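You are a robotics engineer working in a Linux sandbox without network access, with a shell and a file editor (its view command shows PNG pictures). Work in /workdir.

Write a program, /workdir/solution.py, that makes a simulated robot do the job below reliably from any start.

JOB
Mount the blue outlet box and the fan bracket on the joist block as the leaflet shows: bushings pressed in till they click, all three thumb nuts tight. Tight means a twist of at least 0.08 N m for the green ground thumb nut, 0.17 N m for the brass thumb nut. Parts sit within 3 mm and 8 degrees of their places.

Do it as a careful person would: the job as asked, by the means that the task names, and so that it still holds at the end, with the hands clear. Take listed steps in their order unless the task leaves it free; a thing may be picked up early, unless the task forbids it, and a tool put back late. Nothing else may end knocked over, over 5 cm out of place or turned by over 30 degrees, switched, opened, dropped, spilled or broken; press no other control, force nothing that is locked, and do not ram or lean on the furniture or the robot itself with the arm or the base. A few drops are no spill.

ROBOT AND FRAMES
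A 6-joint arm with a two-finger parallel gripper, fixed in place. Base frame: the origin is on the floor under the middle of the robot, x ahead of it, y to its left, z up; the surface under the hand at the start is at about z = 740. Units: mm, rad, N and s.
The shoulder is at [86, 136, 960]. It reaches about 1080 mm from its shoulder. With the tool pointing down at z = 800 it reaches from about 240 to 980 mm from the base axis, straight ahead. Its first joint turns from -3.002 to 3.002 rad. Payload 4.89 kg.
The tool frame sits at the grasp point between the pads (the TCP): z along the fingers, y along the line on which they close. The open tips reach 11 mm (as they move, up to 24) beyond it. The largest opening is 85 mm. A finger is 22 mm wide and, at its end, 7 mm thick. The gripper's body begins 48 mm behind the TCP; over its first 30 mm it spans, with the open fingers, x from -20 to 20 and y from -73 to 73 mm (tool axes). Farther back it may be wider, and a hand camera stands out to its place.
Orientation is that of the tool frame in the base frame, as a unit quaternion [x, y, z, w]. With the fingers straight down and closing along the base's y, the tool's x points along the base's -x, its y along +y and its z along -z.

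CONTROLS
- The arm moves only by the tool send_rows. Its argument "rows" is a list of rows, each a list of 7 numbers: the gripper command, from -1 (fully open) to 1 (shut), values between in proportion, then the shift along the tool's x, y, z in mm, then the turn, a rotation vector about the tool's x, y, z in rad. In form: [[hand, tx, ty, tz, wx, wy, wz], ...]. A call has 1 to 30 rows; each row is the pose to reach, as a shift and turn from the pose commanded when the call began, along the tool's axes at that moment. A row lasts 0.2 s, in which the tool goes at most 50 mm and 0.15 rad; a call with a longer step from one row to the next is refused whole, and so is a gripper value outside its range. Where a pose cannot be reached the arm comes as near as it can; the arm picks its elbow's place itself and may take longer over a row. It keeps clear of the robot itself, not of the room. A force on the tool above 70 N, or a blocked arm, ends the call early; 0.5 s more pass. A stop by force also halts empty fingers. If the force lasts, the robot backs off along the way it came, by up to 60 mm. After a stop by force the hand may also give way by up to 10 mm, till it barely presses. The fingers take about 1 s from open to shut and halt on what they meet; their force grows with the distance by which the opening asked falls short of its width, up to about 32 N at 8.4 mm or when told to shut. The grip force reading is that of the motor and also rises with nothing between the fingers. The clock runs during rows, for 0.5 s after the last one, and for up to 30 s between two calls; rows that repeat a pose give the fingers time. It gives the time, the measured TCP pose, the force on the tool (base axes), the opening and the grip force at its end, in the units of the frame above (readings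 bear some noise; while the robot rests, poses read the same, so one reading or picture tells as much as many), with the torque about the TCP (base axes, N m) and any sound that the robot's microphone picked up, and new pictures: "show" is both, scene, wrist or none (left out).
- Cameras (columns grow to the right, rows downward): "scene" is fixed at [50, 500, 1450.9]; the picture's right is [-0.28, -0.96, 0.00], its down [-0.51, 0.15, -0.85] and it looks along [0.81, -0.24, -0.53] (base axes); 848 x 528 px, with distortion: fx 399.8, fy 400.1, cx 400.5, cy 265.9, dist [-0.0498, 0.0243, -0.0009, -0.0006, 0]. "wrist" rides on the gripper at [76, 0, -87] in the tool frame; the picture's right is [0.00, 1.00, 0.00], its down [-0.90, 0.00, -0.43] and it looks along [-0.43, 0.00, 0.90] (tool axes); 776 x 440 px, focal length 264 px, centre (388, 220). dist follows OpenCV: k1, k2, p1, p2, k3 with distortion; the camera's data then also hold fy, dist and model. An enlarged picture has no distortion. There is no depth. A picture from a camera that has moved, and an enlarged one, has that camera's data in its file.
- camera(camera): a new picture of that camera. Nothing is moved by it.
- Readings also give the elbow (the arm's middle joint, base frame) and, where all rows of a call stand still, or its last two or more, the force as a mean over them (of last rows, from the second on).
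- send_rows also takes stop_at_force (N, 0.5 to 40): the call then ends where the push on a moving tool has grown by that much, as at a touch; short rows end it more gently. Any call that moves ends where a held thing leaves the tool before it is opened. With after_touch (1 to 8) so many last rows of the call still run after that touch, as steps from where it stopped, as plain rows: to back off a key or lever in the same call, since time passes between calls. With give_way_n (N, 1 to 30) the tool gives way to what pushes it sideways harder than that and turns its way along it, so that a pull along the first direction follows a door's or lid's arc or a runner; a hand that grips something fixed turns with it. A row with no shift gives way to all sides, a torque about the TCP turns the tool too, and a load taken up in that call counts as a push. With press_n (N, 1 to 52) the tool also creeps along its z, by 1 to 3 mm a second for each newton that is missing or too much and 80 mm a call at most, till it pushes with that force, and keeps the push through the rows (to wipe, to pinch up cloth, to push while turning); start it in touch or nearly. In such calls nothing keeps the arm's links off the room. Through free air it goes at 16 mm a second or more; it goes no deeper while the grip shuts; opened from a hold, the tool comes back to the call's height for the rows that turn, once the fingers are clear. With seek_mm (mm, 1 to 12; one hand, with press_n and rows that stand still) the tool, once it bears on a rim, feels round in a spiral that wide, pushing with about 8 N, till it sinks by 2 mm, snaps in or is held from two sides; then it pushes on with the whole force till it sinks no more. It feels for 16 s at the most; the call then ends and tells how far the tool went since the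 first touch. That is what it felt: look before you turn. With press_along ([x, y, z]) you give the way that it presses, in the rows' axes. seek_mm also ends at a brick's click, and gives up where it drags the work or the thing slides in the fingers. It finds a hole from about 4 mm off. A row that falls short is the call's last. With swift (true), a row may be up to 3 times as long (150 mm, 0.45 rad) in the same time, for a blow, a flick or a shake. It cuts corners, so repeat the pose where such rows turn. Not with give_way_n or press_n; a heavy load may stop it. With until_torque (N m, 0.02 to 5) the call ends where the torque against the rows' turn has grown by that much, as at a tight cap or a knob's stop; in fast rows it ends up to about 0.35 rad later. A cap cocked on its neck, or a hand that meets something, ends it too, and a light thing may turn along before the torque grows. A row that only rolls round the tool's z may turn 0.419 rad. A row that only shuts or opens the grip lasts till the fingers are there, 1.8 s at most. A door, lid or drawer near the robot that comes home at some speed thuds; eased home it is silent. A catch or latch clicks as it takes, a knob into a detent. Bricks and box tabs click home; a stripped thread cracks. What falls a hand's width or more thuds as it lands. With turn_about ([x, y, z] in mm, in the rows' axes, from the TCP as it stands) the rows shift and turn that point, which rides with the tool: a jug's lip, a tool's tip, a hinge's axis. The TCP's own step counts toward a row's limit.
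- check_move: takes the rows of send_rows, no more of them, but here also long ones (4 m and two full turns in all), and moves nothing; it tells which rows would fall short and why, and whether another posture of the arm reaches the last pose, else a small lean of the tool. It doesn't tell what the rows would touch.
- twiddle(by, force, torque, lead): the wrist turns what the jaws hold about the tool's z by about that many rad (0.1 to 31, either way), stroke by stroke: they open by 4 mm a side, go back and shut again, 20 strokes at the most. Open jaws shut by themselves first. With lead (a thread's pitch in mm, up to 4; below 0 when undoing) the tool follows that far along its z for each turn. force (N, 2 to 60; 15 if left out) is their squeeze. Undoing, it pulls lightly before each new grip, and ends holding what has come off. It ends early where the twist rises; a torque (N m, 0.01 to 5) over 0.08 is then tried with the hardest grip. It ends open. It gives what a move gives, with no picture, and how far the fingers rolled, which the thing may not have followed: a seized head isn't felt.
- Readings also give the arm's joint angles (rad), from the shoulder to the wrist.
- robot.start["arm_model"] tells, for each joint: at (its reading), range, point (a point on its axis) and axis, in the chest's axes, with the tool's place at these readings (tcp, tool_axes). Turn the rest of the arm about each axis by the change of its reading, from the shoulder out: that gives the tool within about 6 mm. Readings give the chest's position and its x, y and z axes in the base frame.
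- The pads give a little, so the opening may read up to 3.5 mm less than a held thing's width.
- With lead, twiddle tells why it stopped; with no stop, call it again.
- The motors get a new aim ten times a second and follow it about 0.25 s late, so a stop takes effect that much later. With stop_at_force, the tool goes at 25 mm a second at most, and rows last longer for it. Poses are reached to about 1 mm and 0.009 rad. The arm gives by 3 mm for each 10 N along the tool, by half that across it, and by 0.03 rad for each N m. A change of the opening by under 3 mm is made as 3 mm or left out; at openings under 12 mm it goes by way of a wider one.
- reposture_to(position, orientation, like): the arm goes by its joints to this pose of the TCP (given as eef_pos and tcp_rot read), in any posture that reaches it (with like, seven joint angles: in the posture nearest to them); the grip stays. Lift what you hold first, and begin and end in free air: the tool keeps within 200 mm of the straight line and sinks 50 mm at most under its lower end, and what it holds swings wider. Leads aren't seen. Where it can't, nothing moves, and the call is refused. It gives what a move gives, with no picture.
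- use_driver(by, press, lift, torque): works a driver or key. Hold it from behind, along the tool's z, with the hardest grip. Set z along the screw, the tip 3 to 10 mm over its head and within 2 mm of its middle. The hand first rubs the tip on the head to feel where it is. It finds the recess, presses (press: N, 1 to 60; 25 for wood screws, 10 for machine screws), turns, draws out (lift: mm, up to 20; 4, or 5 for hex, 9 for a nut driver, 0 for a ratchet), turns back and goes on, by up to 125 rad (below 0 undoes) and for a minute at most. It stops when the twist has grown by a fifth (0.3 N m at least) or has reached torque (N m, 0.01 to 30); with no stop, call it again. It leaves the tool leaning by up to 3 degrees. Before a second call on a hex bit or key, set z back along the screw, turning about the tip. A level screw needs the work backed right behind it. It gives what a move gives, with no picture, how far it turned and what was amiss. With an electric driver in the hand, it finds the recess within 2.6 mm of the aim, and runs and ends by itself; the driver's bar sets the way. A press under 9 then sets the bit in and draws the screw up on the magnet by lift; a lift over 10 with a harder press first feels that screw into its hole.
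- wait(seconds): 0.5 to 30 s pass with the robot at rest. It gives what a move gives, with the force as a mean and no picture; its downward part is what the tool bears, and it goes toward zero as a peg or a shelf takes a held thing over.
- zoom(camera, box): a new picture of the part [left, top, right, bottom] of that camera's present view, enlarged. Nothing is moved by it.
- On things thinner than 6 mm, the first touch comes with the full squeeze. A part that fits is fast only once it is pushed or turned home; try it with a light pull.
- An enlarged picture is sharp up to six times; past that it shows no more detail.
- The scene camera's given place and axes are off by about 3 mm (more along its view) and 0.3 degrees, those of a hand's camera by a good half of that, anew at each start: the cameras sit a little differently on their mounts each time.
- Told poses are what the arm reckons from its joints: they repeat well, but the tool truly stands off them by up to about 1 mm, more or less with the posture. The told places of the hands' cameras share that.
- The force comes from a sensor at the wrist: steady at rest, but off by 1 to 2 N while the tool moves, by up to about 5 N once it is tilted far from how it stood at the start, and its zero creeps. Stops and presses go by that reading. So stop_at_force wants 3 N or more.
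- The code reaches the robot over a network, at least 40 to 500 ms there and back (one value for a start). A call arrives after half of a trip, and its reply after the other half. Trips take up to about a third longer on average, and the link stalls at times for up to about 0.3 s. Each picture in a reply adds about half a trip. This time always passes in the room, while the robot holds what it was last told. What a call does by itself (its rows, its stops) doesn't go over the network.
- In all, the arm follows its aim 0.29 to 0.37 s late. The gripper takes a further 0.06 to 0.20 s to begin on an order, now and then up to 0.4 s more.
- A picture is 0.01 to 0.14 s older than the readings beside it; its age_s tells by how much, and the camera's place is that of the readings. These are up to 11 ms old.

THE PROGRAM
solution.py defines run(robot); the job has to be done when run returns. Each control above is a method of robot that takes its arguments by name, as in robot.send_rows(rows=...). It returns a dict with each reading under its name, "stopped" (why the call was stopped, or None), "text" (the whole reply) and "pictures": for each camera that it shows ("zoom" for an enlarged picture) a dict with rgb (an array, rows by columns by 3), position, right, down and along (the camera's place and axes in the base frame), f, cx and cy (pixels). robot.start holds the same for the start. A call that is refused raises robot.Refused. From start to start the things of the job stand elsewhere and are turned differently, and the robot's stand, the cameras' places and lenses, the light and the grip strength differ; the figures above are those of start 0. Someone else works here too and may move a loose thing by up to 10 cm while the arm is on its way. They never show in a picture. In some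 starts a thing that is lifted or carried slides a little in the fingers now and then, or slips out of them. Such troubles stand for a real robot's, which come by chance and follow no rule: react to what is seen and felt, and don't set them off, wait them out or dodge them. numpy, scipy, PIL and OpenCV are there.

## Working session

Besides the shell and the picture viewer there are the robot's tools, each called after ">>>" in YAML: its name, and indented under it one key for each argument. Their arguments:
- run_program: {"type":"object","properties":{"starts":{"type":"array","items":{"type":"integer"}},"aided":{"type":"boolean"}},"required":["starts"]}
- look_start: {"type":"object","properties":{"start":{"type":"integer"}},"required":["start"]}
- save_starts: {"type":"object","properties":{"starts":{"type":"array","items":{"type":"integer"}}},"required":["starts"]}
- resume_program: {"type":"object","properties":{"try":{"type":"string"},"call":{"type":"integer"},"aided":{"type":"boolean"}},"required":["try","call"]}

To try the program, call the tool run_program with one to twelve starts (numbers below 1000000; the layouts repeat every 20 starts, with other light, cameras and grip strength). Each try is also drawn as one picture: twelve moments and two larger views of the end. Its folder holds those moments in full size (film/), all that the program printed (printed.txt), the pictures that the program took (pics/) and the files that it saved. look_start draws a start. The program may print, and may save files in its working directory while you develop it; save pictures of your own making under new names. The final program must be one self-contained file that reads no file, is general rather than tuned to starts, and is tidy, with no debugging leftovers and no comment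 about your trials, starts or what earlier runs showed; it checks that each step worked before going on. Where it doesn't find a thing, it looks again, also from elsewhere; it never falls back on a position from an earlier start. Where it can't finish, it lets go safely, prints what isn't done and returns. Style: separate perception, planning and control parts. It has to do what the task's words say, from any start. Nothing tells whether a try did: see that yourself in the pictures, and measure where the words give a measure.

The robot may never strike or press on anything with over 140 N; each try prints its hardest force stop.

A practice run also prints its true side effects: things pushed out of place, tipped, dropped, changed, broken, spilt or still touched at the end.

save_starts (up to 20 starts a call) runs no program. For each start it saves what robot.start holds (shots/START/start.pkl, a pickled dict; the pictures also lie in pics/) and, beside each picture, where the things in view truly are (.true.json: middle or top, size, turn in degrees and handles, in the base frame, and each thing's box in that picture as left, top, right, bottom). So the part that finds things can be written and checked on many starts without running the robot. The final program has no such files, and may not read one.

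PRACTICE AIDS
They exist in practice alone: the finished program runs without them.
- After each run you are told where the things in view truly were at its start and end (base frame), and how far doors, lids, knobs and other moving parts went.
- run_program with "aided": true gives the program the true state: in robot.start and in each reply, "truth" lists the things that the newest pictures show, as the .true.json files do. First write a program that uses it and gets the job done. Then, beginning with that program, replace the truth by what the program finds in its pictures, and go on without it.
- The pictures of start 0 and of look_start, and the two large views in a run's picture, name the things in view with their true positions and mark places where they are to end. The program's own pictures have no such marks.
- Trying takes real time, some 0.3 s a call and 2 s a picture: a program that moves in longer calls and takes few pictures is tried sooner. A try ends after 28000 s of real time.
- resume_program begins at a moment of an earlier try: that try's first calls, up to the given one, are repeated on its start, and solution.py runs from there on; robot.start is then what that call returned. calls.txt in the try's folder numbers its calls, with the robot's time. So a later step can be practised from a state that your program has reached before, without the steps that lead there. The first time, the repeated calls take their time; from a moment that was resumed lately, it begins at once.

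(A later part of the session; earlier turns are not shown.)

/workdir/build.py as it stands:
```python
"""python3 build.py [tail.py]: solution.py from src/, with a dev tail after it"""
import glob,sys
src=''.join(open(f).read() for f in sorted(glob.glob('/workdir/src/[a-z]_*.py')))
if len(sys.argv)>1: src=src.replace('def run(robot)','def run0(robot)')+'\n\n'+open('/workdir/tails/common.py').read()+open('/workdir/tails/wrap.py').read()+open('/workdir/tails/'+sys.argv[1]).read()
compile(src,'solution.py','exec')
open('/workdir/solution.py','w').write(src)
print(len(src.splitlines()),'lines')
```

```bash
cd /workdir && python3 build.py && diff solution.py final_v1.py; cat src/i_job.py
```

```text
2280 lines
2163d2162
<         arm.follow([above] * 5)


# ======================================================================================
# The job
# ======================================================================================

TABLE_GUESS = 740.0

# seat: the part's pose in the block's frame; entry: how far above that it meets its stud or hole;
# release: how far above it the fingers let go.
Step = namedtuple('Step', 'kind seat entry release')


def on_studs(kind, height, release):
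    return [Step(kind, shift(*at, height), STUD_TOP - height, release) for at in STUDS]


STEPS = ([Step(OUTLET_BOX, np.eye(4), STUD_TOP, 0),
          Step(GREEN_NUT, shift(0, 0, BOSS_TOP), GROUND_STUD_TOP - BOSS_TOP, 0)]
         + [Step(CABLE_BUSHING, shift(*at, BOX_FLOOR - 6), 6, 0) for at in CABLE_HOLES]
         + on_studs(STEEL_SPACER, 3, 13) + on_studs(RUBBER_ISOLATOR, 39, 0)
         + [Step(FAN_BRACKET, shift(0, 0, 48) @ turn(-45 * DEG * Z), STUD_TOP - 48, 0)]
         + on_studs(WIDE_WASHER, 51, 3.5) + on_studs(BRASS_NUT, 53, 0))

# pitch and torque (N m) to tighten it with; start: how far above its seat the nut meets the thread;
# tips: how far above the seat the fingertips stay while they turn it.
Thread = namedtuple('Thread', 'pitch torque start tips')
THREADS = {GREEN_NUT.name: Thread(0.8, 0.125, 4.3, 4.0),
           BRASS_NUT.name: Thread(1.0, 0.23, 7.0, 7.3)}

# A part that has been brought to its place, its pose once it is home, and the hand's rotation.
Placed = namedtuple('Placed', 'thing seat hand')
HARDEST_PRESS, ATTEMPTS = 52.0, 9


class Fitter:
    """Looks, plans and moves, step by step."""

    def __init__(self, robot):
        self.arm = Arm(robot)
        self.kinematics = Kinematics(robot.start)
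        self.bench = self.planner = self.load = self.placed = None
        self.wide_views = []

    # ---- moving and looking

    def go(self, goal, pace=40):
        way = self.planner.way(self.arm.aim, goal, self.arm.opening, self.load)
        self.arm.run_along(way, pace)

    def picture(self, points, margin, but=None):
        view = self.arm.close_view(points, margin)
        view.screens = self.bench.standing(but)
        return view

    def look_at(self, point, distance, margin, aside, slant, pitch, but=None, unlike=()):
        """A picture of a point; the angles are in degrees, aside counting from straight out."""
        facing = heading(point) + aside * DEG
        self.go(self.planner.viewpoint(point, distance, self.arm.opening, facing,
                                       slant * DEG, pitch * DEG, but, unlike))
        return self.picture(point, margin, but)

    def look_twice(self, point, size, but=None):
        """Pictures from two sides of something of a size (its radius) at the block."""
        views = []
        for aside in (-40, 40):
            views.append(self.look_at(point, 160 + size, size + 12, aside, 28, 14, but, views))
        return views

    # ---- getting to know the bench

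    def suppose_block(self, block):
        """Sets up a bench around a block, with everything taken to be high until it is seen."""
        self.bench = Bench(block)
        self.planner = Planner(self.kinematics, self.bench)

    def find_block(self):
        views = []
        for aside in np.array([0, -45, 45, -90, 90, 0]) * DEG:
            views.append(self.arm.wide_view())
            for frame in board_guesses(views, TABLE_GUESS, 2):
                self.suppose_block(frame)
                with suppress(OutOfReach):
                    view = self.look_at(frame[:3, 3], 440, 130, 0, 20, 0)
                    view.screens = []
                    guesses = [frame @ turn(angle * DEG * Z) for angle in (-6, 0, 6)]
                    block, support, _ = search([view], BLOCK, guesses, 30, keep=2)[0]
                    if support > 0.5 and tilt_of(block) < 3 * DEG:
                        return self.suppose_block(levelled(block))
            self.go(turn(aside * Z) @ shift(480, 0, TABLE_GUESS + 400) @ hand_down(0))
        raise Trouble('the joist block is nowhere to be seen')

    def scan(self, rows=(-150, 30, 210), columns=(-330, 20, 370), aside=0.0):
        """Wide and enlarged pictures from above a grid of bench points."""
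        wide, close = [], []
        facing = heading(self.bench.frame[:3, 0]) + aside
        self.arm.grip(FULL_OPENING)
        for number, x in enumerate(rows):
            for y in columns[::-1 if number % 2 else 1]:
                point = carry(self.bench.frame, (x, y, TABLE_TOP))
                with suppress(OutOfReach):
                    self.go(self.planner.viewpoint(point, 480, FULL_OPENING, facing,
                                                   18 * DEG, 8 * DEG))
                    wide.append(self.arm.wide_view())
                    close.append(self.arm.close_view(point, 120))
        return wide, close

    def calibrate_camera(self):
        """Finds the camera's true place on the hand and the block's exact pose."""
        block, views = self.bench.block, []
        for aside, slant, pitch in ((0, 40, 20), (60, 25, 0), (125, 25, 0), (0, 0, -20),
                                    (-60, 45, 20), (-125, 25, 0), (-30, 20, 0)):
            views.append(self.look_at(carry(block, 10 * Z), 250, 100, aside, slant, pitch))
            views[-1].screens = []
        self.arm.mount, block = calibrate(views, BLOCK, block)
        if np.median([support_of(view, BLOCK, block) for view in views]) < 0.5:
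            raise Trouble('the joist block cannot be measured')
        self.suppose_block(block)

    def survey(self):
        self.find_block()
        wide, close = self.scan()
        self.bench.set_heights(obstacle_heights(wide, self.bench))
        self.calibrate_camera()
        for view in wide + close:
            view.pose = view.tool @ self.arm.mount
        self.wide_views = wide
        self.bench.grey = board_grey(wide, self.bench)
        self.bench.set_heights(obstacle_heights(wide, self.bench))
        self.take_stock(wide, close)

    def follow_block(self):
        """Measures the block and the box on it anew: both can be pushed about."""
        bench, flat = self.bench, (4, 4, 0.01, 1e-4, 1e-4, 0.05)
        for _ in range(3):
            views = self.look_twice(carry(bench.block, 10 * Z), 95)
            for view in views:
                view.screens = [thing.body for thing in bench.mounted]
            block, support, _ = refit(views, BLOCK, bench.block, flat)
            if support > 0.45:
                bench.move_block(block)
                for box in bench.mounted[:1]:
                    for view in views:
                        del view.screens[0]
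                    box.pose = refit(views, BOX, box.pose).pose
                return
            view = self.look_at(bench.block[:3, 3], 440, 200, 0, 20, 0)
            view.screens = []
            guesses = [bench.block @ turn(angle * DEG * Z) for angle in range(-40, 41, 8)]
            block, support, _ = search([view], BLOCK, guesses, 110)[0]
            if support > 0.3:
                bench.move_block(shift((bench.block - block)[2, 3] * Z) @ levelled(block))
        raise NotFound('the joist block is not where it was')

    def misses(self, kind):
        """Whether a part of a kind is still needed but not known."""
        known = [thing.kind for thing in self.bench.loose + self.bench.mounted]
        return known.count(kind) < sum(step.kind is kind for step in STEPS)

    def adopt(self, suspects):
        """Takes a closer look at what may be parts of one kind, until enough of them are known."""
        for thing in suspects:
            if self.bench.may_hold(thing.kind, thing.middle):
                self.bench.loose.append(thing)
                if not self.inspect(thing):
                    self.bench.forget(thing)
            if not self.misses(thing.kind):
                return

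    def take_stock(self, wide, close):
        """Adds the needed parts that the views show."""
        bench = self.bench
        for kind in filter(self.misses, LARGE + SMALL):
            self.adopt(candidates(wide if kind in LARGE else close, kind, bench))
            bench.set_heights(np.minimum(bench.heights, obstacle_heights(self.wide_views, bench)))

    def inspect(self, thing):
        """Measures a loose part from two sides; False if it is not where it was thought to be."""
        kind, size = thing.kind, thing.kind.shape.radius
        for sides, slant in (((-30, 30), 30), ((-75, 75), 22), ((0, 120), 36)):
            views, guesses = [], []
            for aside in sides:
                try:
                    views.append(self.look_at(thing.middle, 160 + size, size + 22, aside, slant, 14,
                                              thing, views))
                except OutOfReach:
                    return False
                fallen = kind in LARGE and tilt_of(thing.pose) > 12 * DEG
                seen = recognise(views[-1], kind, thing.middle, self.bench, 16,
                                 [pose(thing.pose[:3, :3])] if fallen else [])
                guesses.append(seen)
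                if seen.sureness > 0.5:
                    thing.pose = seen.pose
            seen = triangulate(views, kind, [guess.pose for guess in guesses], self.bench)
            if seen.sureness > 0.42:
                thing.pose, thing.sureness = seen.pose, seen.sureness
                return self.bench.may_hold(kind, thing.middle, thing)
            if max(guess.sureness for guess in guesses + [seen]) < 0.3:
                break
        return False

    def look_at_block_for(self, kind):
        """Looks from all round for a part that has fallen on the block, into the box or by it."""
        views = []
        for aside, slant in ((0, 0), (-50, 24), (50, 24), (0, -20)):
            with suppress(OutOfReach):
                views.append(self.look_at(self.bench.block[:3, 3], 270, 115, aside, slant,
                                          slant - 14, unlike=views))
        self.adopt(candidates(views, kind, self.bench, at_block=True))

    def look_for(self, thing):
        """Forgets a part that is not where it was, and looks for it around that place."""
        bench, kind = self.bench, thing.kind
        bench.forget(thing)
        x, y, _ = carry(inverse(bench.frame), thing.middle)
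        for aside in np.array([0, 80, -50]) * DEG:
            if self.misses(kind):
                self.take_stock(*self.scan([x], [y], aside))
            if self.misses(kind) and np.hypot(x, y) < 220 and not aside:
                self.look_at_block_for(kind)

    def locate(self, kind):
        """A loose part of a kind, freshly measured. Sweeps the bench anew if one is missing."""
        sweeps = [dict(rows=(-220, -60, 120), columns=(-450, -150, 150, 450), aside=aside * DEG)
                  for aside in (0, 50, -50)]
        for _ in range(10):
            known = [thing for thing in self.bench.loose if thing.kind is kind]
            if sweeps and self.misses(kind):
                self.bench.mistaken.clear()
                self.take_stock(*self.scan(**sweeps.pop()))
                if self.misses(kind):
                    self.look_at_block_for(kind)
            elif known:
                if self.inspect(known[-1]):
                    return known[-1]
                self.look_for(known[-1])
        raise NotFound(f'the {kind.name} is nowhere to be seen')

    # ---- taking a part

    def pick(self, thing, grasp):
        """Grips a part and lifts it a little."""
        arm, kind = self.arm, thing.kind
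        thing.failed_grasps.append(grasp.tool)
        arm.grip(grasp.width + grasp.spare)
        ready = grasp.tool @ shift(0, 0, -STANDOFF)
        self.go(ready)
        view = self.picture(thing.middle, kind.shape.radius + 6, thing)
        if support_of(view, kind.shape, thing.pose) < 0.3:
            raise Trouble(f'the {kind.name} has moved')
        arm.settle(ready[:3, 3], 0.5)
        arm.feel(STANDOFF * grasp.tool[:3, 2], 5)
        if length(arm.pose[:3, 3] - grasp.tool[:3, 3]) > 2.5:
            arm.move(ready)
            raise Trouble(f'the fingers met something at the {kind.name}')
        if grasp.probe:
            arm.feel(-grasp.probe * Z, 3, 0.5)
            arm.follow([shift(-0.7 * Z) @ arm.aim] * 3)
        arm.grip(grasp.width - (4 if grasp.probe else 5 if kind is RUBBER_ISOLATOR else 9))
        thing.pose = grasp.part
        grip = inverse(arm.pose) @ grasp.part
        grip[1, 3] = (inverse(grasp.tool) @ grasp.part)[1, 3]
        self.load = Load(thing, grip, grasp.width)
        arm.move(shift(25 * Z) @ arm.aim, 10)
        self.measure_load()
        thing.failed_grasps.clear()

    def jaws_hold(self):
        """Whether something keeps the jaws from closing as far as they are told to."""
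        return self.arm.reply['finger_force'] > 3 and self.arm.opening > self.arm.asked + 1

    def measure_load(self, also=np.empty((0, 3))):
        """Finds how the part lies in the fingers, from a picture that also holds other points."""
        thing, grip, _ = self.load
        points = carry(self.arm.pose @ grip, thing.kind.shape.points[::5])
        view = self.picture(np.vstack([points, also]), 7, thing)
        fit = held_part(view, thing.kind, grip)
        if fit.support < (0.55 if thing.kind in LARGE else 0.0 if self.jaws_hold() else 0.6):
            raise Trouble(f'the {thing.kind.name} is not in the fingers')
        if fit.support > 0.3:
            self.load = self.load._replace(grip=fit.pose)
        view.screens.append(Body(thing.kind.shape, view.tool @ self.load.grip))
        return view

    def let_go(self, spare):
        """Opens a little and draws the hand back."""
        arm, (thing, grip, width) = self.arm, self.load
        thing.pose, self.load = arm.pose @ grip, None
        arm.grip(max(width + spare, arm.opening))
        arm.move(arm.aim @ shift(0, 0, -STANDOFF), 12)

    def set_down(self):
        """Stands the held part on a free spot."""
        goal = self.planner.set_down(self.load, self.load.thing.middle)
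        self.go(shift(20 * Z) @ goal, 25)
        self.arm.feel(-24 * Z, 3, 1.0)
        self.let_go(12)

    def held_straight(self):
        """Whether the part can be mounted as it is held."""
        kind, grip = self.load.thing.kind, self.load.grip
        lean = tilt_of(-grip)
        if kind in LARGE:
            return lean < LARGE_PART_LEAN
        if kind.name in THREADS:
            return lean < 4 * DEG and abs(grip[0, 3]) < 2
        most = 10 * DEG + SCOOP_LEAN * (kind is WIDE_WASHER)
        return lean < most and grip[2, 3] > kind.tips + tip_reach(kind.width) - 5

    def make_room(self, thing):
        """Sets aside the loose part that lies nearest to one that the hand cannot get at."""
        others = {gaps([other.body], thing.middle[None], 200)[0]: other
                  for other in self.bench.loose if other is not thing}
        nearest = others[min(others)] if others and min(others) < 90 else None
        if not nearest or not self.inspect(nearest):
            raise Trouble(f'the hand cannot get at the {thing.kind.name}')
        self.pick(nearest, self.planner.grasp(nearest, []))
        self.set_down()

    def fetch(self, step):
        """Takes the part for a step; one that lies or leans is stood up first."""
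        kind = step.kind
        for _ in range(5):
            if not self.load:
                thing = self.locate(kind)
                try:
                    grasp = self.planner.grasp(thing, self.seats_of(step))
                except OutOfReach:
                    self.make_room(thing)
                    continue
                self.pick(thing, grasp)
            if self.load.thing.kind is kind and self.held_straight():
                return
            self.set_down()
        raise Trouble(f'the {kind.name} does not stay upright')

    # ---- mounting it

    def host_of(self, step):
        """The body whose stud or hole takes a part."""
        inside = step.kind in (GREEN_NUT, CABLE_BUSHING)
        return self.bench.mounted[0].body if inside else Body(BLOCK, self.bench.block)

    def seats_of(self, step):
        """The like poses that a part may have when it is mounted."""
        turns = 2 if step.kind is OUTLET_BOX else 1 if step.kind is FAN_BRACKET else 24
        seat = self.host_of(step).pose @ step.seat
        return [seat @ turn(2 * np.pi * n / turns * Z) for n in range(turns)]

    def offer(self, step):
        """Holds the part just over its stud or hole."""
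        kind, host = step.kind, self.host_of(step)
        seat = self.planner.seat_turn(self.load, self.seats_of(step), kind.width + 6, step.release)
        hand = seat @ inverse(self.load.grip)
        self.placed = Placed(self.load.thing, seat, hand[:3, :3])
        self.go(shift((step.entry + 30) * Z) @ hand, 25)
        view = self.measure_load(carry(seat, list(product((-8, 8), (-8, 8), [step.entry]))))
        if not self.held_straight():
            raise Trouble(f'the {kind.name} has turned in the fingers')
        view.screens = [body for body in view.screens if body.shape is not host.shape]
        drift = drift_of(view, host)
        if drift is None:
            raise Trouble(f'the place for the {kind.name} has moved')
        seat = shift(drift) @ seat
        self.placed = self.placed._replace(seat=seat)
        goal = shift((step.entry + 6) * Z) @ seat @ inverse(self.load.grip)
        self.arm.move(shift((self.arm.aim - goal)[2, 3] * Z) @ goal, 12)
        if not self.arm.feel((goal - self.arm.aim)[:3, 3], 6, 4):
            raise Trouble(f'something is in the way of the {kind.name}')
        self.arm.settle(goal[:3, 3])

    def height_over_seat(self):
        return (self.arm.pose @ self.load.grip)[2, 3] - self.placed.seat[2, 3]

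    def lower(self, step):
        """Lowers the part by feel; where it catches, tries again a little to the side.

        A nut that stops at one height all round is on its thread, and must not be lifted again.
        """
        arm, start, heights = self.arm, self.arm.aim, []
        thread = THREADS.get(step.kind.name)
        enough = thread.start + 1.2 if thread else step.release + 2.5
        for aside in [0 * X, *circle(1.1)[::3], *circle(2.0)[::2], 0 * X]:
            if heights:
                arm.move(shift(aside - 3 * Z) @ start, 8)
            arm.feel((step.release - self.height_over_seat() - 2 * (step.release == 0)) * Z, 6, 1.5)
            heights.append(self.height_over_seat())
            if heights[-1] < enough:
                return
        if not thread or max(heights) > step.entry + 4:
            arm.move(start, 8)
            raise Trouble(f'the {step.kind.name} does not go onto its place')

    def place(self, step):
        """Puts the held part on its stud or into its hole; a nut is given its first turns."""
        self.offer(step)
        self.arm.sounds = ''
        self.lower(step)
        thread = THREADS.get(step.kind.name)
        if thread:
            self.arm.twiddle(by=12, force=15, torque=thread.torque, lead=thread.pitch)
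        self.let_go(6)

    def reach_over(self, height, opening):
        """Brings the fingertips to a height over the seat, the last stretch straight down."""
        _, seat, hand = self.placed
        goal = pose(hand, carry(seat, (height + tip_reach(opening)) * Z))
        self.arm.grip(opening)
        self.go(shift(25 * Z) @ goal, 25)
        self.arm.settle(goal[:3, 3] + 25 * Z, 0.5)
        if not self.arm.feel(-25 * Z, 6):
            raise Trouble('the fingers met something on their way down')

    def tighten(self, step):
        """Runs a nut down its stud until it holds the torque."""
        arm, thread, opening = self.arm, THREADS[step.kind.name], step.kind.width + 10
        self.reach_over(thread.tips + 1, opening)
        position = carry(self.placed.seat, (thread.tips + tip_reach(step.kind.width)) * Z)
        for _ in range(5):
            arm.grip(opening)
            arm.settle(position, 0.5)
            arm.twiddle(by=15, force=15, torque=thread.torque, lead=thread.pitch / 4)
            outcome = str(arm.reply['stopped'])
            if 'torque asked' in outcome or 'nothing' in outcome:
                break
        arm.grip(opening)
        arm.move(shift(STANDOFF * Z) @ arm.aim, 12)
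        if 'torque asked' not in outcome:
            raise Trouble(f'the {step.kind.name} is not tight')

    def press_home(self):
        """Presses on a bushing's flange with the fingertips until it clicks."""
        arm = self.arm
        self.reach_over(24, 13)
        above, idle = arm.aim, arm.force[2]
        arm.feel(-8 * Z, 4, 1.0)
        for _ in range(12):
            missing = HARDEST_PRESS - (arm.force[2] - idle)
            if 'snap' in arm.sounds or missing < 2:
                break
            arm.follow([shift(-min(4, missing / 3) * Z) @ arm.aim] * 4)
        arm.follow([above] * 5)
        arm.move(shift(30 * Z) @ above, 8)
        if 'snap' not in arm.sounds:
            raise Trouble('the bushing has not clicked')

    def check_placed(self, step):
        """Looks at the place; gives the placed part's pose there relative to its seat, or None."""
        (thing, seat, _), shape = self.placed, step.kind.shape
        views = self.look_twice(carry(seat, shape.middle), shape.radius, thing)
        fit = max((refit(views, shape, shift(lift * Z) @ seat)
                   for lift in np.arange(0, min(step.entry, 12), 3)), key=lambda fit: fit.merit)
        miss = inverse(seat) @ fit.pose
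        if fit.support < 0.35 or length(miss[:2, 3]) > 5:
            return None
        thing.pose = fit.pose
        return miss

    def secure(self, step):
        """Makes the placed part fast and checks that it sits."""
        kind, thing = step.kind, self.placed.thing
        if kind.name in THREADS:
            self.tighten(step)
        elif kind is CABLE_BUSHING:
            self.press_home()
        miss = self.check_placed(step)
        if miss is None or length(miss[:3, 3]) > 2.8 or tilt_of(miss) > 6 * DEG:
            raise Trouble(f'the {kind.name} does not sit right')
        self.bench.loose.remove(thing)
        self.bench.mounted.append(thing)
        self.placed = None

    # ---- the whole of it

    def rise_to(self, height, pace):
        way = self.planner.rise(self.arm.aim, height)
        poses = [self.kinematics.forward(joints) for joints in way[1:]]
        self.arm.run_along(poses or [self.arm.aim], pace)

    def get_clear(self):
        """Lifts the hand after a mishap and notes where a lost part may have fallen."""
        arm = self.arm
        arm.aim = arm.pose
        if self.load and not self.jaws_hold():
            (thing, grip, width), self.load = self.load, None
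            thing.pose = arm.pose @ grip
            thing.pose[2, 3] = self.bench.ground(thing.middle)
            arm.grip(width + 6)
        with suppress(OutOfReach):
            self.rise_to(arm.aim[2, 3] + 40, 12)

    def recover(self, step, keep_part):
        """Sorts things out after a mishap: a part stays in its place only if it lies well there."""
        self.get_clear()
        if self.load and not keep_part:
            self.set_down()
        elif self.placed and not self.load:
            miss = self.check_placed(step)
            if miss is None and self.inspect(self.placed.thing):
                miss = inverse(self.placed.seat) @ self.placed.thing.pose
            if miss is not None:
                fastens = step.kind.name in THREADS or step.kind is CABLE_BUSHING
                highest = step.entry + 2 if fastens else 2.8
                if length(miss[:3, 3]) < highest and tilt_of(miss) < 6 * DEG * (1 + fastens):
                    return
        self.placed = None

    def get_ready(self):
        """Surveys the bench, starting anew after a mishap."""
        for _ in range(3):
            try:
                return self.survey()
            except MISHAPS as trouble:
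                print(f'Looking again: {trouble}.')
                self.get_clear()
        raise Trouble('the bench could not be surveyed')

    def carry_out(self, step):
        """Does one step, trying again after mishaps."""
        for attempt in range(ATTEMPTS):
            try:
                if attempt:
                    self.recover(step, keep_part=attempt % 3)
                if not self.placed:
                    if not self.load:
                        self.follow_block()
                    self.fetch(step)
                    self.place(step)
                return self.secure(step)
            except NotFound:
                raise
            except MISHAPS as trouble:
                print(f'Trying again: {trouble}.')
        raise Trouble(f'the {step.kind.name} could not be mounted')

    def stand_back(self):
        """Puts down whatever is held and leaves the hand high over the bench."""
        self.get_clear()
        if self.load:
            self.set_down()
        self.rise_to(self.bench.table + 300, 40)
```

```bash
cd /workdir && ls runs | tail -8; grep -n -i "force" runs/053_start231/calls.txt | head -5; head -5 runs/053_start231/calls.txt; cat tails/drops.py
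```

```text
048_start203
049_start203
050_start203
051_start203
052_start203
053_start225
053_start229
053_start231
1 0.2 s camera
2 9.1 s send_rows
3 9.3 s zoom
4 12.4 s send_rows
5 19.3 s send_rows
DROP={'share':None,'done':set()}
_ra=Arm.run_along
def _run_along(A,way,pace=40):
    share=DROP['share']
    if share is None: return _ra(A,way,pace)
    DROP['share']=None
    way=list(way); _ra(A,way[:max(1,int(round(share*len(way))))],pace)
    asked=A.asked; print(f'  DROP at share {share:.2f}',A.pose[:3,3],'call',A.robot.n)
    A.grip(min(85,A.opening+14)); A.grip(asked)
    raise Trouble('the move was cut short: (test drop)')
Arm.run_along=_run_along
_offer=Fitter.offer
def _offer2(F,step):
    k=id(step); n=DROP.setdefault(k,0); DROP[k]+=1
    if n<2 and RNG.random()<(0.3*(n==0) if step.kind in LARGE else 0.7 if n==0 else 0.15): DROP['share']=RNG.uniform(0.05,0.85)
    return _offer(F,step)
Fitter.offer=_offer2
def run(robot):
    global RNG
    RNG=np.random.default_rng(int(abs(np.asarray(robot.start['pictures']['wrist']['rgb'],float).sum())))
    F=Fitter(Spy(robot)); F.get_ready()
    for step in STEPS:
        try: F.carry_out(step)
        except MISHAPS as e:
            print('Stopped:',e); save(F,F.arm.robot,f'fail{STEPS.index(step) if False else len(F.bench.mounted)}')
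            break
    F.stand_back()
    print('END'+' '*1500+'.')
```

```bash
cd /workdir && f=runs/053_start231; ls $f; grep -n -i "force\|cut short\|not in the fingers" $f/printed.txt | cut -c1-260 | head -30
```

```text
base.pkl
calls.txt
film
film.png
notes
pics
printed.txt
scan1.pkl
scan2.pkl
scan3.pkl
scan4.pkl
scan5.pkl
scan6.pkl
scan7.pkl
scan8.pkl
solution.py
state_fail10.pkl
state_step0.pkl
state_step1.pkl
state_step2.pkl
state_step3.pkl
state_step4.pkl
state_step5.pkl
state_step6.pkl
state_step7.pkl
state_step8.pkl
state_step9.pkl
state_survey.pkl
38:   [119] send_rows {'stop_at_force': 6} 17 p [374.4, 469.8, 833.9] F [0.3, 0.4, 0.6] T [-0.03, 0.15, -0.01] o 2.9 35.7 stopped in row 17: the force on the tool changed by as much as was asked; the commanded pose now lies on the r
48:   [142] send_rows {} 3 p [304.8, 507.6, 902.3] F [0.2, 0.3, -0.3] T [-0.05, 0.03, -0.03] o 33.3 0.0 mean force: [0.24, 0.25, -0.16] | heard: thud
49:Trying again: the move was cut short: (test drop).
59:   [180] send_rows {'stop_at_force': 6} 10 p [415.1, 429.1, 834.6] F [1.2, 0.4, 0.5] T [-0.02, 0.13, -0.03] o 18.9 40.2 stopped in row 9: the force on the tool changed by as much as was asked; the commanded pose now lies on the ro
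61:   [181] twiddle {'by': 12, 'force': 15, 'torque': 0.125, 'lead': 0.8} 0 p [416.3, 430.7, 832.9] F [0.8, -0.7, -0.1] T [0.1, 0.11, -0.02] o 28.8 0.0 mean force: [0.62, -0.5, -0.25] | fingers rolled: 12.008 | strokes: 5
62:   [188] twiddle {'by': 15, 'force': 15, 'torque': 0.125, 'lead': 0.2} 0 p [414.8, 429.7, 829.8] F [0.2, -0.9, -0.3] T [0.12, 0.02, -0.01] o 28.8 0.1 mean force: [0.44, -0.35, -0.14] | fingers rolled: 14.992 | strokes: 6
63:   [191] twiddle {'by': 15, 'force': 15, 'torque': 0.125, 'lead': 0.2} 0 p [415.4, 429.6, 829.0] F [0.9, -0.2, -0.1] T [0.02, 0.12, -0.01] o 28.5 0.0 mean force: [0.85, -0.31, -0.1] | fingers rolled: 10.629 | strokes: 6 | stopped: the twist at the wrist ros
74:   [223] send_rows {'stop_at_force': 6} 10 p [413.9, 469.9, 825.3] F [0.8, -0.1, 0.8] T [-0.01, 0.09, 0.0] o 28.5 38.8 stopped in row 10: the force on the tool changed by as much as was asked; the commanded pose now lies on the r
76:   [231] send_rows {'stop_at_force': 4} 8 p [414.7, 469.0, 835.1] F [1.0, -0.4, 0.8] T [0.05, 0.12, -0.02] o 13.1 0.0 stopped in row 8: the force on the tool changed by as much as was asked; the commanded pose now lies on the ro
77:   [233] send_rows {} 4 p [414.6, 468.7, 833.8] F [-0.7, -2.3, 16.5] T [0.02, 0.17, -0.01] o 13.1 0.4 mean force: [-0.75, -2.22, 16.34] | heard: snap
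86:Trying again: the move was cut short: (test drop).
98:   [297] send_rows {'stop_at_force': 3} 24 p [296.2, 651.6, 770.3] F [-0.5, 1.3, 2.9] T [0.04, 0.09, -0.14] o 27.5 38.4 stopped in row 24: the force on the tool changed by as much as was asked; the commanded pose now lies on the r
104:   [312] send_rows {'stop_at_force': 3} 24 p [298.7, 646.9, 772.6] F [-0.5, 1.0, 2.4] T [0.08, 0.1, -0.05] o 27.5 38.8 stopped in row 23: the force on the tool changed by as much as was asked; the commanded pose now lies on the r
112:   [334] send_rows {'stop_at_force': 6} 9 p [416.0, 391.2, 826.2] F [0.2, -0.5, 0.1] T [0.07, 0.04, -0.02] o 28.2 39.1 stopped in row 9: the force on the tool changed by as much as was asked; the commanded pose now lies on the ro
114:   [340] send_rows {'stop_at_force': 4} 8 p [416.5, 390.6, 835.2] F [0.3, 0.0, 0.3] T [0.0, 0.02, 0.0] o 12.8 0.0 stopped in row 8: the force on the tool changed by as much as was asked; the commanded pose now lies on the ro
115:   [343] send_rows {} 4 p [416.8, 390.5, 833.7] F [-4.3, -3.8, 26.9] T [-0.1, 0.26, 0.0] o 13.4 3.0 mean force: [-4.29, -3.62, 26.69] | heard: snap
124:   [367] send_rows {} 3 p [354.0, 468.3, 937.1] F [0.3, -0.2, -0.4] T [0.0, 0.04, -0.02] o 28.2 0.0 mean force: [0.4, -0.04, -0.39] | heard: thud
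125:Trying again: the move was cut short: (test drop).
133:   [397] send_rows {'stop_at_force': 3} 24 p [315.2, 648.4, 786.1] F [0.7, 0.0, 0.7] T [-0.04, 0.06, -0.13] o 14.1 29.4 stopped in row 24: the force on the tool changed by as much as was asked; the commanded pose now lies on the r
139:   [415] send_rows {} 3 p [308.6, 634.2, 902.6] F [0.7, 0.3, -0.9] T [-0.05, 0.1, -0.02] o 27.5 0.1 mean force: [0.59, 0.36, -0.75] | heard: thud
140:Trying again: the move was cut short: (test drop).
170:   [506] send_rows {} 3 p [537.8, 363.5, 913.3] F [0.7, 0.6, -0.7] T [-0.1, 0.07, -0.01] o 34.6 0.1 mean force: [0.54, 0.24, -0.81] | heard: thud
171:Trying again: the move was cut short: (test drop).
190:   [565] send_rows {'stop_at_force': 3} 24 p [320.5, 643.4, 775.5] F [-0.5, 0.3, -0.1] T [-0.03, -0.07, -0.01] o 19.5 11.1 stopped in row 23: the force on the tool changed by as much as was asked; the commanded pose now lies on the r
198:   [590] send_rows {'stop_at_force': 6} 21 p [355.4, 428.9, 859.5] F [0.2, 0.5, -0.3] T [-0.08, 0.02, 0.0] o 20.8 18.0 stopped in row 21: the force on the tool changed by as much as was asked; the commanded pose now lies on the r
208:   [616] send_rows {} 3 p [654.2, 336.5, 933.6] F [0.2, 0.0, -1.2] T [0.0, 0.03, 0.0] o 65.6 0.1 mean force: [0.57, 0.07, -1.69] | heard: thud
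209:Trying again: the move was cut short: (test drop).
219:   [650] send_rows {'stop_at_force': 6} 15 p [414.5, 430.3, 902.7] F [0.1, 0.2, -0.6] T [-0.06, 0.01, -0.01] o 51.8 39.3 stopped in row 15: the force on the tool changed by as much as was asked; the commanded pose now lies on the r
229:   [675] send_rows {} 3 p [552.8, 350.9, 943.1] F [0.7, 0.3, -1.1] T [-0.05, 0.08, 0.0] o 35.2 0.0 mean force: [0.52, 0.23, -1.0] | heard: thud
230:Trying again: the move was cut short: (test drop).
```

```bash
cd /workdir && f=runs/053_start225; grep -n -i "force\|cut short\|not in the fingers" $f/printed.txt | cut -c1-300 | head -30
```

```text
38:   [125] send_rows {'stop_at_force': 6} 17 p [547.9, -131.5, 839.5] F [-0.8, -0.1, 0.1] T [0.16, -0.11, 0.03] o 2.6 42.5 stopped in row 17: the force on the tool changed by as much as was asked; the commanded pose now lies on the r
47:Trying again: the move was cut short: stopped in row 6: the held thing left the tool; the commanded pose is now the measured one.
57:   [186] send_rows {'stop_at_force': 3} 24 p [438.2, 156.9, 761.6] F [-3.7, 2.2, -1.7] T [-0.26, 0.02, 0.42] o 18.8 35.3 stopped in row 24: the force on the tool changed by as much as was asked; the commanded pose now lies on the r
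63:   [203] send_rows {'stop_at_force': 3} 24 p [434.2, 156.2, 761.6] F [-3.2, 2.2, -2.0] T [-0.3, 0.08, 0.4] o 19.5 36.5 stopped in row 24: the force on the tool changed by as much as was asked; the commanded pose now lies on the r
71:   [225] send_rows {'stop_at_force': 6} 11 p [547.9, -189.7, 835.9] F [0.4, 1.0, 0.1] T [-0.18, 0.01, 0.01] o 19.1 36.0 stopped in row 9: the force on the tool changed by as much as was asked; the commanded pose now lies on the ro
73:   [226] twiddle {'by': 12, 'force': 15, 'torque': 0.125, 'lead': 0.8} 0 p [547.8, -191.1, 834.8] F [0.3, 0.5, -0.7] T [-0.09, 0.06, 0.0] o 29.7 0.1 mean force: [0.16, 0.59, -0.74] | fingers rolled: 12.008 | strokes: 5
74:   [234] twiddle {'by': 15, 'force': 15, 'torque': 0.125, 'lead': 0.2} 0 p [547.9, -190.6, 830.0] F [0.6, 0.8, -0.7] T [-0.12, 0.12, -0.02] o 28.4 0.0 mean force: [0.46, 0.66, -0.96] | fingers rolled: 14.992 | strokes: 6
75:   [238] twiddle {'by': 15, 'force': 15, 'torque': 0.125, 'lead': 0.2} 0 p [548.3, -189.8, 829.8] F [-0.3, 0.1, -0.5] T [-0.03, -0.03, -0.01] o 28.7 0.1 mean force: [-0.13, 0.26, -0.38] | fingers rolled: 10.455 | strokes: 6 | stopped: the twist at the wrist rose to the torque asked for
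84:Trying again: the move was cut short: stopped in row 9: the held thing left the tool; the commanded pose is now the measured one.
94:   [299] send_rows {'stop_at_force': 6} 10 p [575.8, -161.6, 827.8] F [-0.1, -0.2, 0.5] T [0.0, -0.01, 0.0] o 28.1 37.8 stopped in row 10: the force on the tool changed by as much as was asked; the commanded pose now lies on the r
96:   [305] send_rows {'stop_at_force': 4} 8 p [576.1, -162.0, 835.6] F [0.0, 0.1, -0.1] T [-0.03, 0.0, 0.02] o 12.9 0.1 stopped in row 8: the force on the tool changed by as much as was asked; the commanded pose now lies on the ro
97:   [308] send_rows {} 4 p [576.5, -162.0, 834.3] F [-5.4, 2.6, 27.2] T [0.2, 0.17, 0.01] o 13.2 2.1 mean force: [-4.93, 2.61, 26.68] | heard: snap
106:   [332] send_rows {} 3 p [665.0, 16.8, 898.6] F [-0.1, 0.7, -0.5] T [-0.13, 0.01, 0.0] o 41.9 0.0 mean force: [-0.01, 0.61, -0.42] | heard: thud
107:Trying again: the move was cut short: (test drop).
117:   [369] send_rows {'stop_at_force': 6} 10 p [520.5, -218.7, 826.8] F [0.3, 0.4, 0.7] T [-0.06, 0.07, 0.0] o 28.1 46.0 stopped in row 10: the force on the tool changed by as much as was asked; the commanded pose now lies on the r
119:   [379] send_rows {'stop_at_force': 4} 8 p [520.4, -217.7, 835.7] F [0.6, 0.6, 0.0] T [-0.11, 0.09, 0.02] o 12.9 0.0 stopped in row 8: the force on the tool changed by as much as was asked; the commanded pose now lies on the ro
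120:   [381] send_rows {} 4 p [520.9, -218.3, 834.4] F [-1.5, 2.1, 17.7] T [-0.1, 0.04, 0.02] o 13.2 1.2 mean force: [-1.62, 1.94, 17.47] | heard: snap
129:   [405] send_rows {'stop_at_force': 3} 24 p [578.7, 206.2, 770.6] F [-3.0, 3.1, -2.7] T [-0.21, 0.17, 0.32] o 13.9 32.7 stopped in row 24: the force on the tool changed by as much as was asked; the commanded pose now lies on the r
135:   [421] send_rows {} 3 p [614.7, 33.9, 936.2] F [0.4, 0.9, -0.3] T [-0.17, 0.09, 0.0] o 27.7 0.0 mean force: [0.32, 0.84, -0.65] | heard: thud
136:Trying again: the move was cut short: (test drop).
144:   [451] send_rows {} 3 p [614.6, 33.6, 902.9] F [0.5, 0.6, -1.4] T [-0.09, 0.1, 0.01] o 27.7 0.2 mean force: [0.4, 0.54, -1.26] | heard: thud
145:Trying again: the move was cut short: (test drop).
175:   [544] send_rows {} 3 p [365.2, -362.8, 913.1] F [-0.4, 0.1, -0.9] T [-0.04, -0.06, 0.04] o 32.7 0.0 mean force: [-0.24, 0.19, -0.62] | heard: thud
176:Trying again: the move was cut short: (test drop).
199:   [617] send_rows {'stop_at_force': 3} 24 p [379.3, -523.9, 764.1] F [-0.2, 2.9, -1.9] T [0.05, 0.1, 0.02] o 19.5 19.2 stopped in row 24: the force on the tool changed by as much as was asked; the commanded pose now lies on the r
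205:   [632] send_rows {'stop_at_force': 3} 24 p [379.8, -526.8, 761.8] F [-0.7, 2.9, -1.6] T [0.02, 0.05, -0.03] o 20.1 16.0 stopped in row 24: the force on the tool changed by as much as was asked; the commanded pose now lies on the r
211:Trying again: the move was cut short: (test drop).
221:   [681] send_rows {'stop_at_force': 6} 21 p [506.0, -148.3, 860.2] F [0.2, 1.0, 0.4] T [-0.17, 0.07, 0.06] o 21.4 28.2 stopped in row 21: the force on the tool changed by as much as was asked; the commanded pose now lies on the r
235:Trying again: the move was cut short: (test drop).
245:   [757] send_rows {'stop_at_force': 6} 15 p [548.6, -189.8, 903.6] F [0.3, 0.6, -0.4] T [-0.06, 0.01, 0.02] o 52.1 38.3 stopped in row 15: the force on the tool changed by as much as was asked; the commanded pose now lies on the r
```

```bash
cd /workdir && f=runs/053_start231; grep -n "Trying again\|Stopped\|70 N\|above" $f/printed.txt | cut -c1-260 | tail -14; sed -n 230,275p $f/printed.txt | cut -c1-250
```

```text
49:Trying again: the move was cut short: (test drop).
86:Trying again: the move was cut short: (test drop).
125:Trying again: the move was cut short: (test drop).
140:Trying again: the move was cut short: (test drop).
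171:Trying again: the move was cut short: (test drop).
209:Trying again: the move was cut short: (test drop).
230:Trying again: the move was cut short: (test drop).
238:Trying again: the move was cut short: stopped in row 4: the held thing left the tool; the commanded pose is now the measured one.
244:Trying again: the move was cut short: stopped in row 4: the held thing left the tool; the commanded pose is now the measured one.
251:Trying again: the wide washer is not in the fingers.
255:   [758] send_rows {} 3 p [549.6, 355.8, 775.8] F [1.0, 1.0, -0.4] T [-0.1, 0.09, 0.07] o 20.8 17.1 mean force: [-0.84, -1.19, 8.87] | stops so far: 1, the hardest at 70 N | stopped in row 2: the force on the tool passed its limit at 70 N (the readings are
269:Trying again: the move was cut short: (test drop).
351:Stopped: the wide washer is nowhere to be seen
Trying again: the move was cut short: (test drop).
  check [183, 184] NONE sup 0.10 in block [ 42. -42.  51.]
  inspect [185, 186] wide washer [550.4 355.7 749.2] [550.44 355.75 748.24] T0.0 Y-0.0 sure 0.73 hover 0.4 guesses [0, 0]
  block [187, 188] [0.36 0.19 0.  ] T0.0 Y0.1 sup 0.78 box [ 0.62 -0.22  0.92] T0.2 Y0.6
  inspect [189, 190] wide washer [550.6 355.8 749. ] [550.62 355.8  748.02] T0.0 Y0.0 sure 0.76 hover 0.1 guesses [0, 0]
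  grasp lean 20 tilt 20 facing 15 open 22.0+8 probe 5.0 at [550.19 355.68 776.83]
   [700] send_rows {'stop_at_force': 3} 10 p [550.5, 355.9, 774.5] F [0.6, 0.5, -0.4] T [-0.11, 0.08, -0.01] o 31.4 0.1 stopped in row 9: the force on the tool changed by as much as was asked; the commanded pose now lies on the ro
   [703] send_rows {} 6 p [550.0, 356.1, 792.0] F [-0.2, 0.1, -1.2] T [-0.09, -0.01, -0.02] o 17.6 0.1 stopped in row 4: the held thing left the tool; the commanded pose is now the measured one
Trying again: the move was cut short: stopped in row 4: the held thing left the tool; the commanded pose is now the measured one.
  block [191, 192] [-0.25 -0.26  0.  ] T0.0 Y0.0 sup 0.80 box [ 0.6  -0.21  0.8 ] T0.1 Y0.5
  inspect [193, 194] wide washer [549.6 355.1 749. ] [549.6  355.13 748.03] T0.0 Y0.0 sure 0.76 hover 0.2 guesses [0, 0]
  grasp lean 20 tilt 20 facing -15 open 22.0+8 probe 5.0 at [549.16 355.25 776.83]
   [718] send_rows {'stop_at_force': 3} 10 p [549.2, 355.5, 774.7] F [0.1, -0.5, -0.3] T [0.05, 0.07, -0.03] o 30.7 0.0 stopped in row 10: the force on the tool changed by as much as was asked; the commanded pose now lies on the r
   [721] send_rows {} 6 p [548.8, 355.6, 792.2] F [0.1, -0.1, -1.3] T [0.0, 0.07, -0.03] o 17.9 0.2 stopped in row 4: the held thing left the tool; the commanded pose is now the measured one
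Trying again: the move was cut short: stopped in row 4: the held thing left the tool; the commanded pose is now the measured one.
  block [195, 196] [0.21 0.   0.  ] T0.0 Y-0.0 sup 0.80 box [ 0.57 -0.19  0.87] T0.1 Y0.5
  inspect [197, 198] wide washer [548.  354.6 749.7] [548.   354.56 748.73] T0.0 Y0.0 sure 0.75 hover 0.9 guesses [0, 0]
  grasp lean 20 tilt 20 facing -45 open 22.0+8 probe 5.0 at [547.69 354.88 777.53]
   [737] send_rows {'stop_at_force': 3} 10 p [548.0, 354.7, 774.6] F [0.2, 0.1, -0.4] T [-0.01, 0.03, 0.02] o 30.7 0.1 stopped in row 10: the force on the tool changed by as much as was asked; the commanded pose now lies on the r
   [739] send_rows {} 3 p [549.3, 355.6, 776.5] F [-1.0, -0.7, 3.1] T [0.01, 0.04, 0.01] o 18.2 0.0 mean force: [0.39, -0.58, 6.18] | stopped in row 3: the held thing left the tool; the commanded pose is now the measured one
  held 199 [-10.12  -0.01  28.49] was [-9.27 -0.   26.16] rot [ 0. -0. -0.] sup 0.07 free [-9.92  0.29 28.02] [ 0.32  2.53 -0.  ] open 18.2
Trying again: the wide washer is not in the fingers.
  block [200, 201] [-0.24  0.24  0.  ] T0.0 Y0.0 sup 0.75 box [ 0.59 -0.3   1.02] T0.2 Y0.5
  inspect [202, 203] wide washer [549.3 357.  749.7] [549.27 357.02 748.7 ] T0.0 Y0.0 sure 0.74 hover 0.8 guesses [0, 0]
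  grasp lean 20 tilt 20 facing -75 open 22.0+8 probe 5.0 at [549.15 357.45 777.5 ]
   [758] send_rows {} 3 p [549.6, 355.8, 775.8] F [1.0, 1.0, -0.4] T [-0.1, 0.09, 0.07] o 20.8 17.1 mean force: [-0.84, -1.19, 8.87] | stops so far: 1, the hardest at 70 N | stopped in row 2: the force on the tool passed its limit at 70 N (the readin
  held 204 [-8.15 -0.2  24.5 ] was [-7.97  0.   25.94] rot [ 0.02  0.22 -0.  ] sup 0.65 free [-8.92 -0.27 25.45] [-0.17 -0.71  0.12] open 20.8
  held 205 [-8.62 -0.22 25.08] was [-8.15 -0.2  24.5 ] rot [-0.03  0.05  0.  ] sup 0.76 free [-8.55 -0.23 24.98] [-0.58  0.42  0.  ] open 20.8
  drift 206 [ 0. -0. -0.] sup 0.08
  height 17.30 lateral [-0.12 -0.45]
  height 3.50 lateral [-0.32 -0.45]
  check [207, 208] [-0.24 -0.35  1.11] T0.4 Y0.3 sup 0.63 in block [ 41.76 -42.35  52.11]
## saved step9 at call 774, pics 251, t=2202.9
===== 10 wide washer real 3098s
  block [209, 210] [ 0.21 -0.05  0.  ] T0.0 Y0.0 sup 0.76 box [ 0.49 -0.33  1.13] T0.1 Y0.5
  inspect [211, 212] wide washer [556.3 245.9 758.3] [556.33 245.92 757.32] T0.0 Y-0.0 sure 0.86 hover 0.5 guesses [0, 0]
  grasp lean 0 tilt 0 facing 19 open 22.0+12 probe 0.0 at [556.33 245.92 779.35]
  held 213 [-0.51  0.01 22.03] was [-0.34  0.   22.48] rot [ 0.03  0.14 -0.  ] sup 0.79 free [-0.73  0.02 22.35] [ 0.09 -0.09  0.  ] open 21.8
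  DROP at share 0.70 [434.1 379.1 942.5] call 793
Trying again: the move was cut short: (test drop).
  check [214, 215] NONE sup 0.23 in block [-42.  42.  51.]
  inspect [216, 217] wide washer [412.8 385.2 762.8] [412.59 385.33 761.79] T15.5 Y30.9 sure 0.00 hover -3.4 guesses [16, 51]
  block [218, 219] [-0.01  0.06  0.  ] T0.0 Y-0.0 sup 0.75 box [ 0.55 -0.32  1.03] T0.1 Y0.6
  inspect [220, 221] wide washer [412.9 388.6 797.5] [412.4  388.85 796.73] T36.4 Y-29.7 sure 0.00 hover -3.6 guesses [17, 43]
  scan 3 ([np.float64(-21.683930960854127)], [np.float64(-49.21900296986514)], np.float64(0.0)) {}
  cand wide washer [588. 290. 762.] T47 0.47
```

```bash
cd /workdir && f=runs/053_start225; grep -n "Trying again\|Stopped" $f/printed.txt | cut -c1-260 | sed -n 9,24p
```

```text
257:Trying again: the move was cut short: stopped in row 4: the held thing left the tool; the commanded pose is now the measured one.
287:Trying again: the move was cut short: (test drop).
295:Trying again: the move was cut short: stopped in row 4: the held thing left the tool; the commanded pose is now the measured one.
300:Trying again: the move was cut short: stopped in row 5: the held thing left the tool; the commanded pose is now the measured one.
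306:Trying again: the move was cut short: stopped in row 5: the held thing left the tool; the commanded pose is now the measured one.
312:Trying again: the move was cut short: stopped in row 4: the held thing left the tool; the commanded pose is now the measured one.
317:Trying again: the move was cut short: stopped in row 4: the held thing left the tool; the commanded pose is now the measured one.
336:Trying again: the move was cut short: (test drop).
369:Trying again: the move was cut short: stopped in row 12: the held thing left the tool; the commanded pose is now the measured one.
381:Trying again: the move was cut short: (test drop).
391:Trying again: the hand cannot get at the brass thumb nut.
394:Trying again: the hand cannot get at the brass thumb nut.
397:Trying again: the hand cannot get at the brass thumb nut.
400:Trying again: the hand cannot get at the brass thumb nut.
403:Trying again: the hand cannot get at the brass thumb nut.
406:Trying again: the hand cannot get at the brass thumb nut.
```

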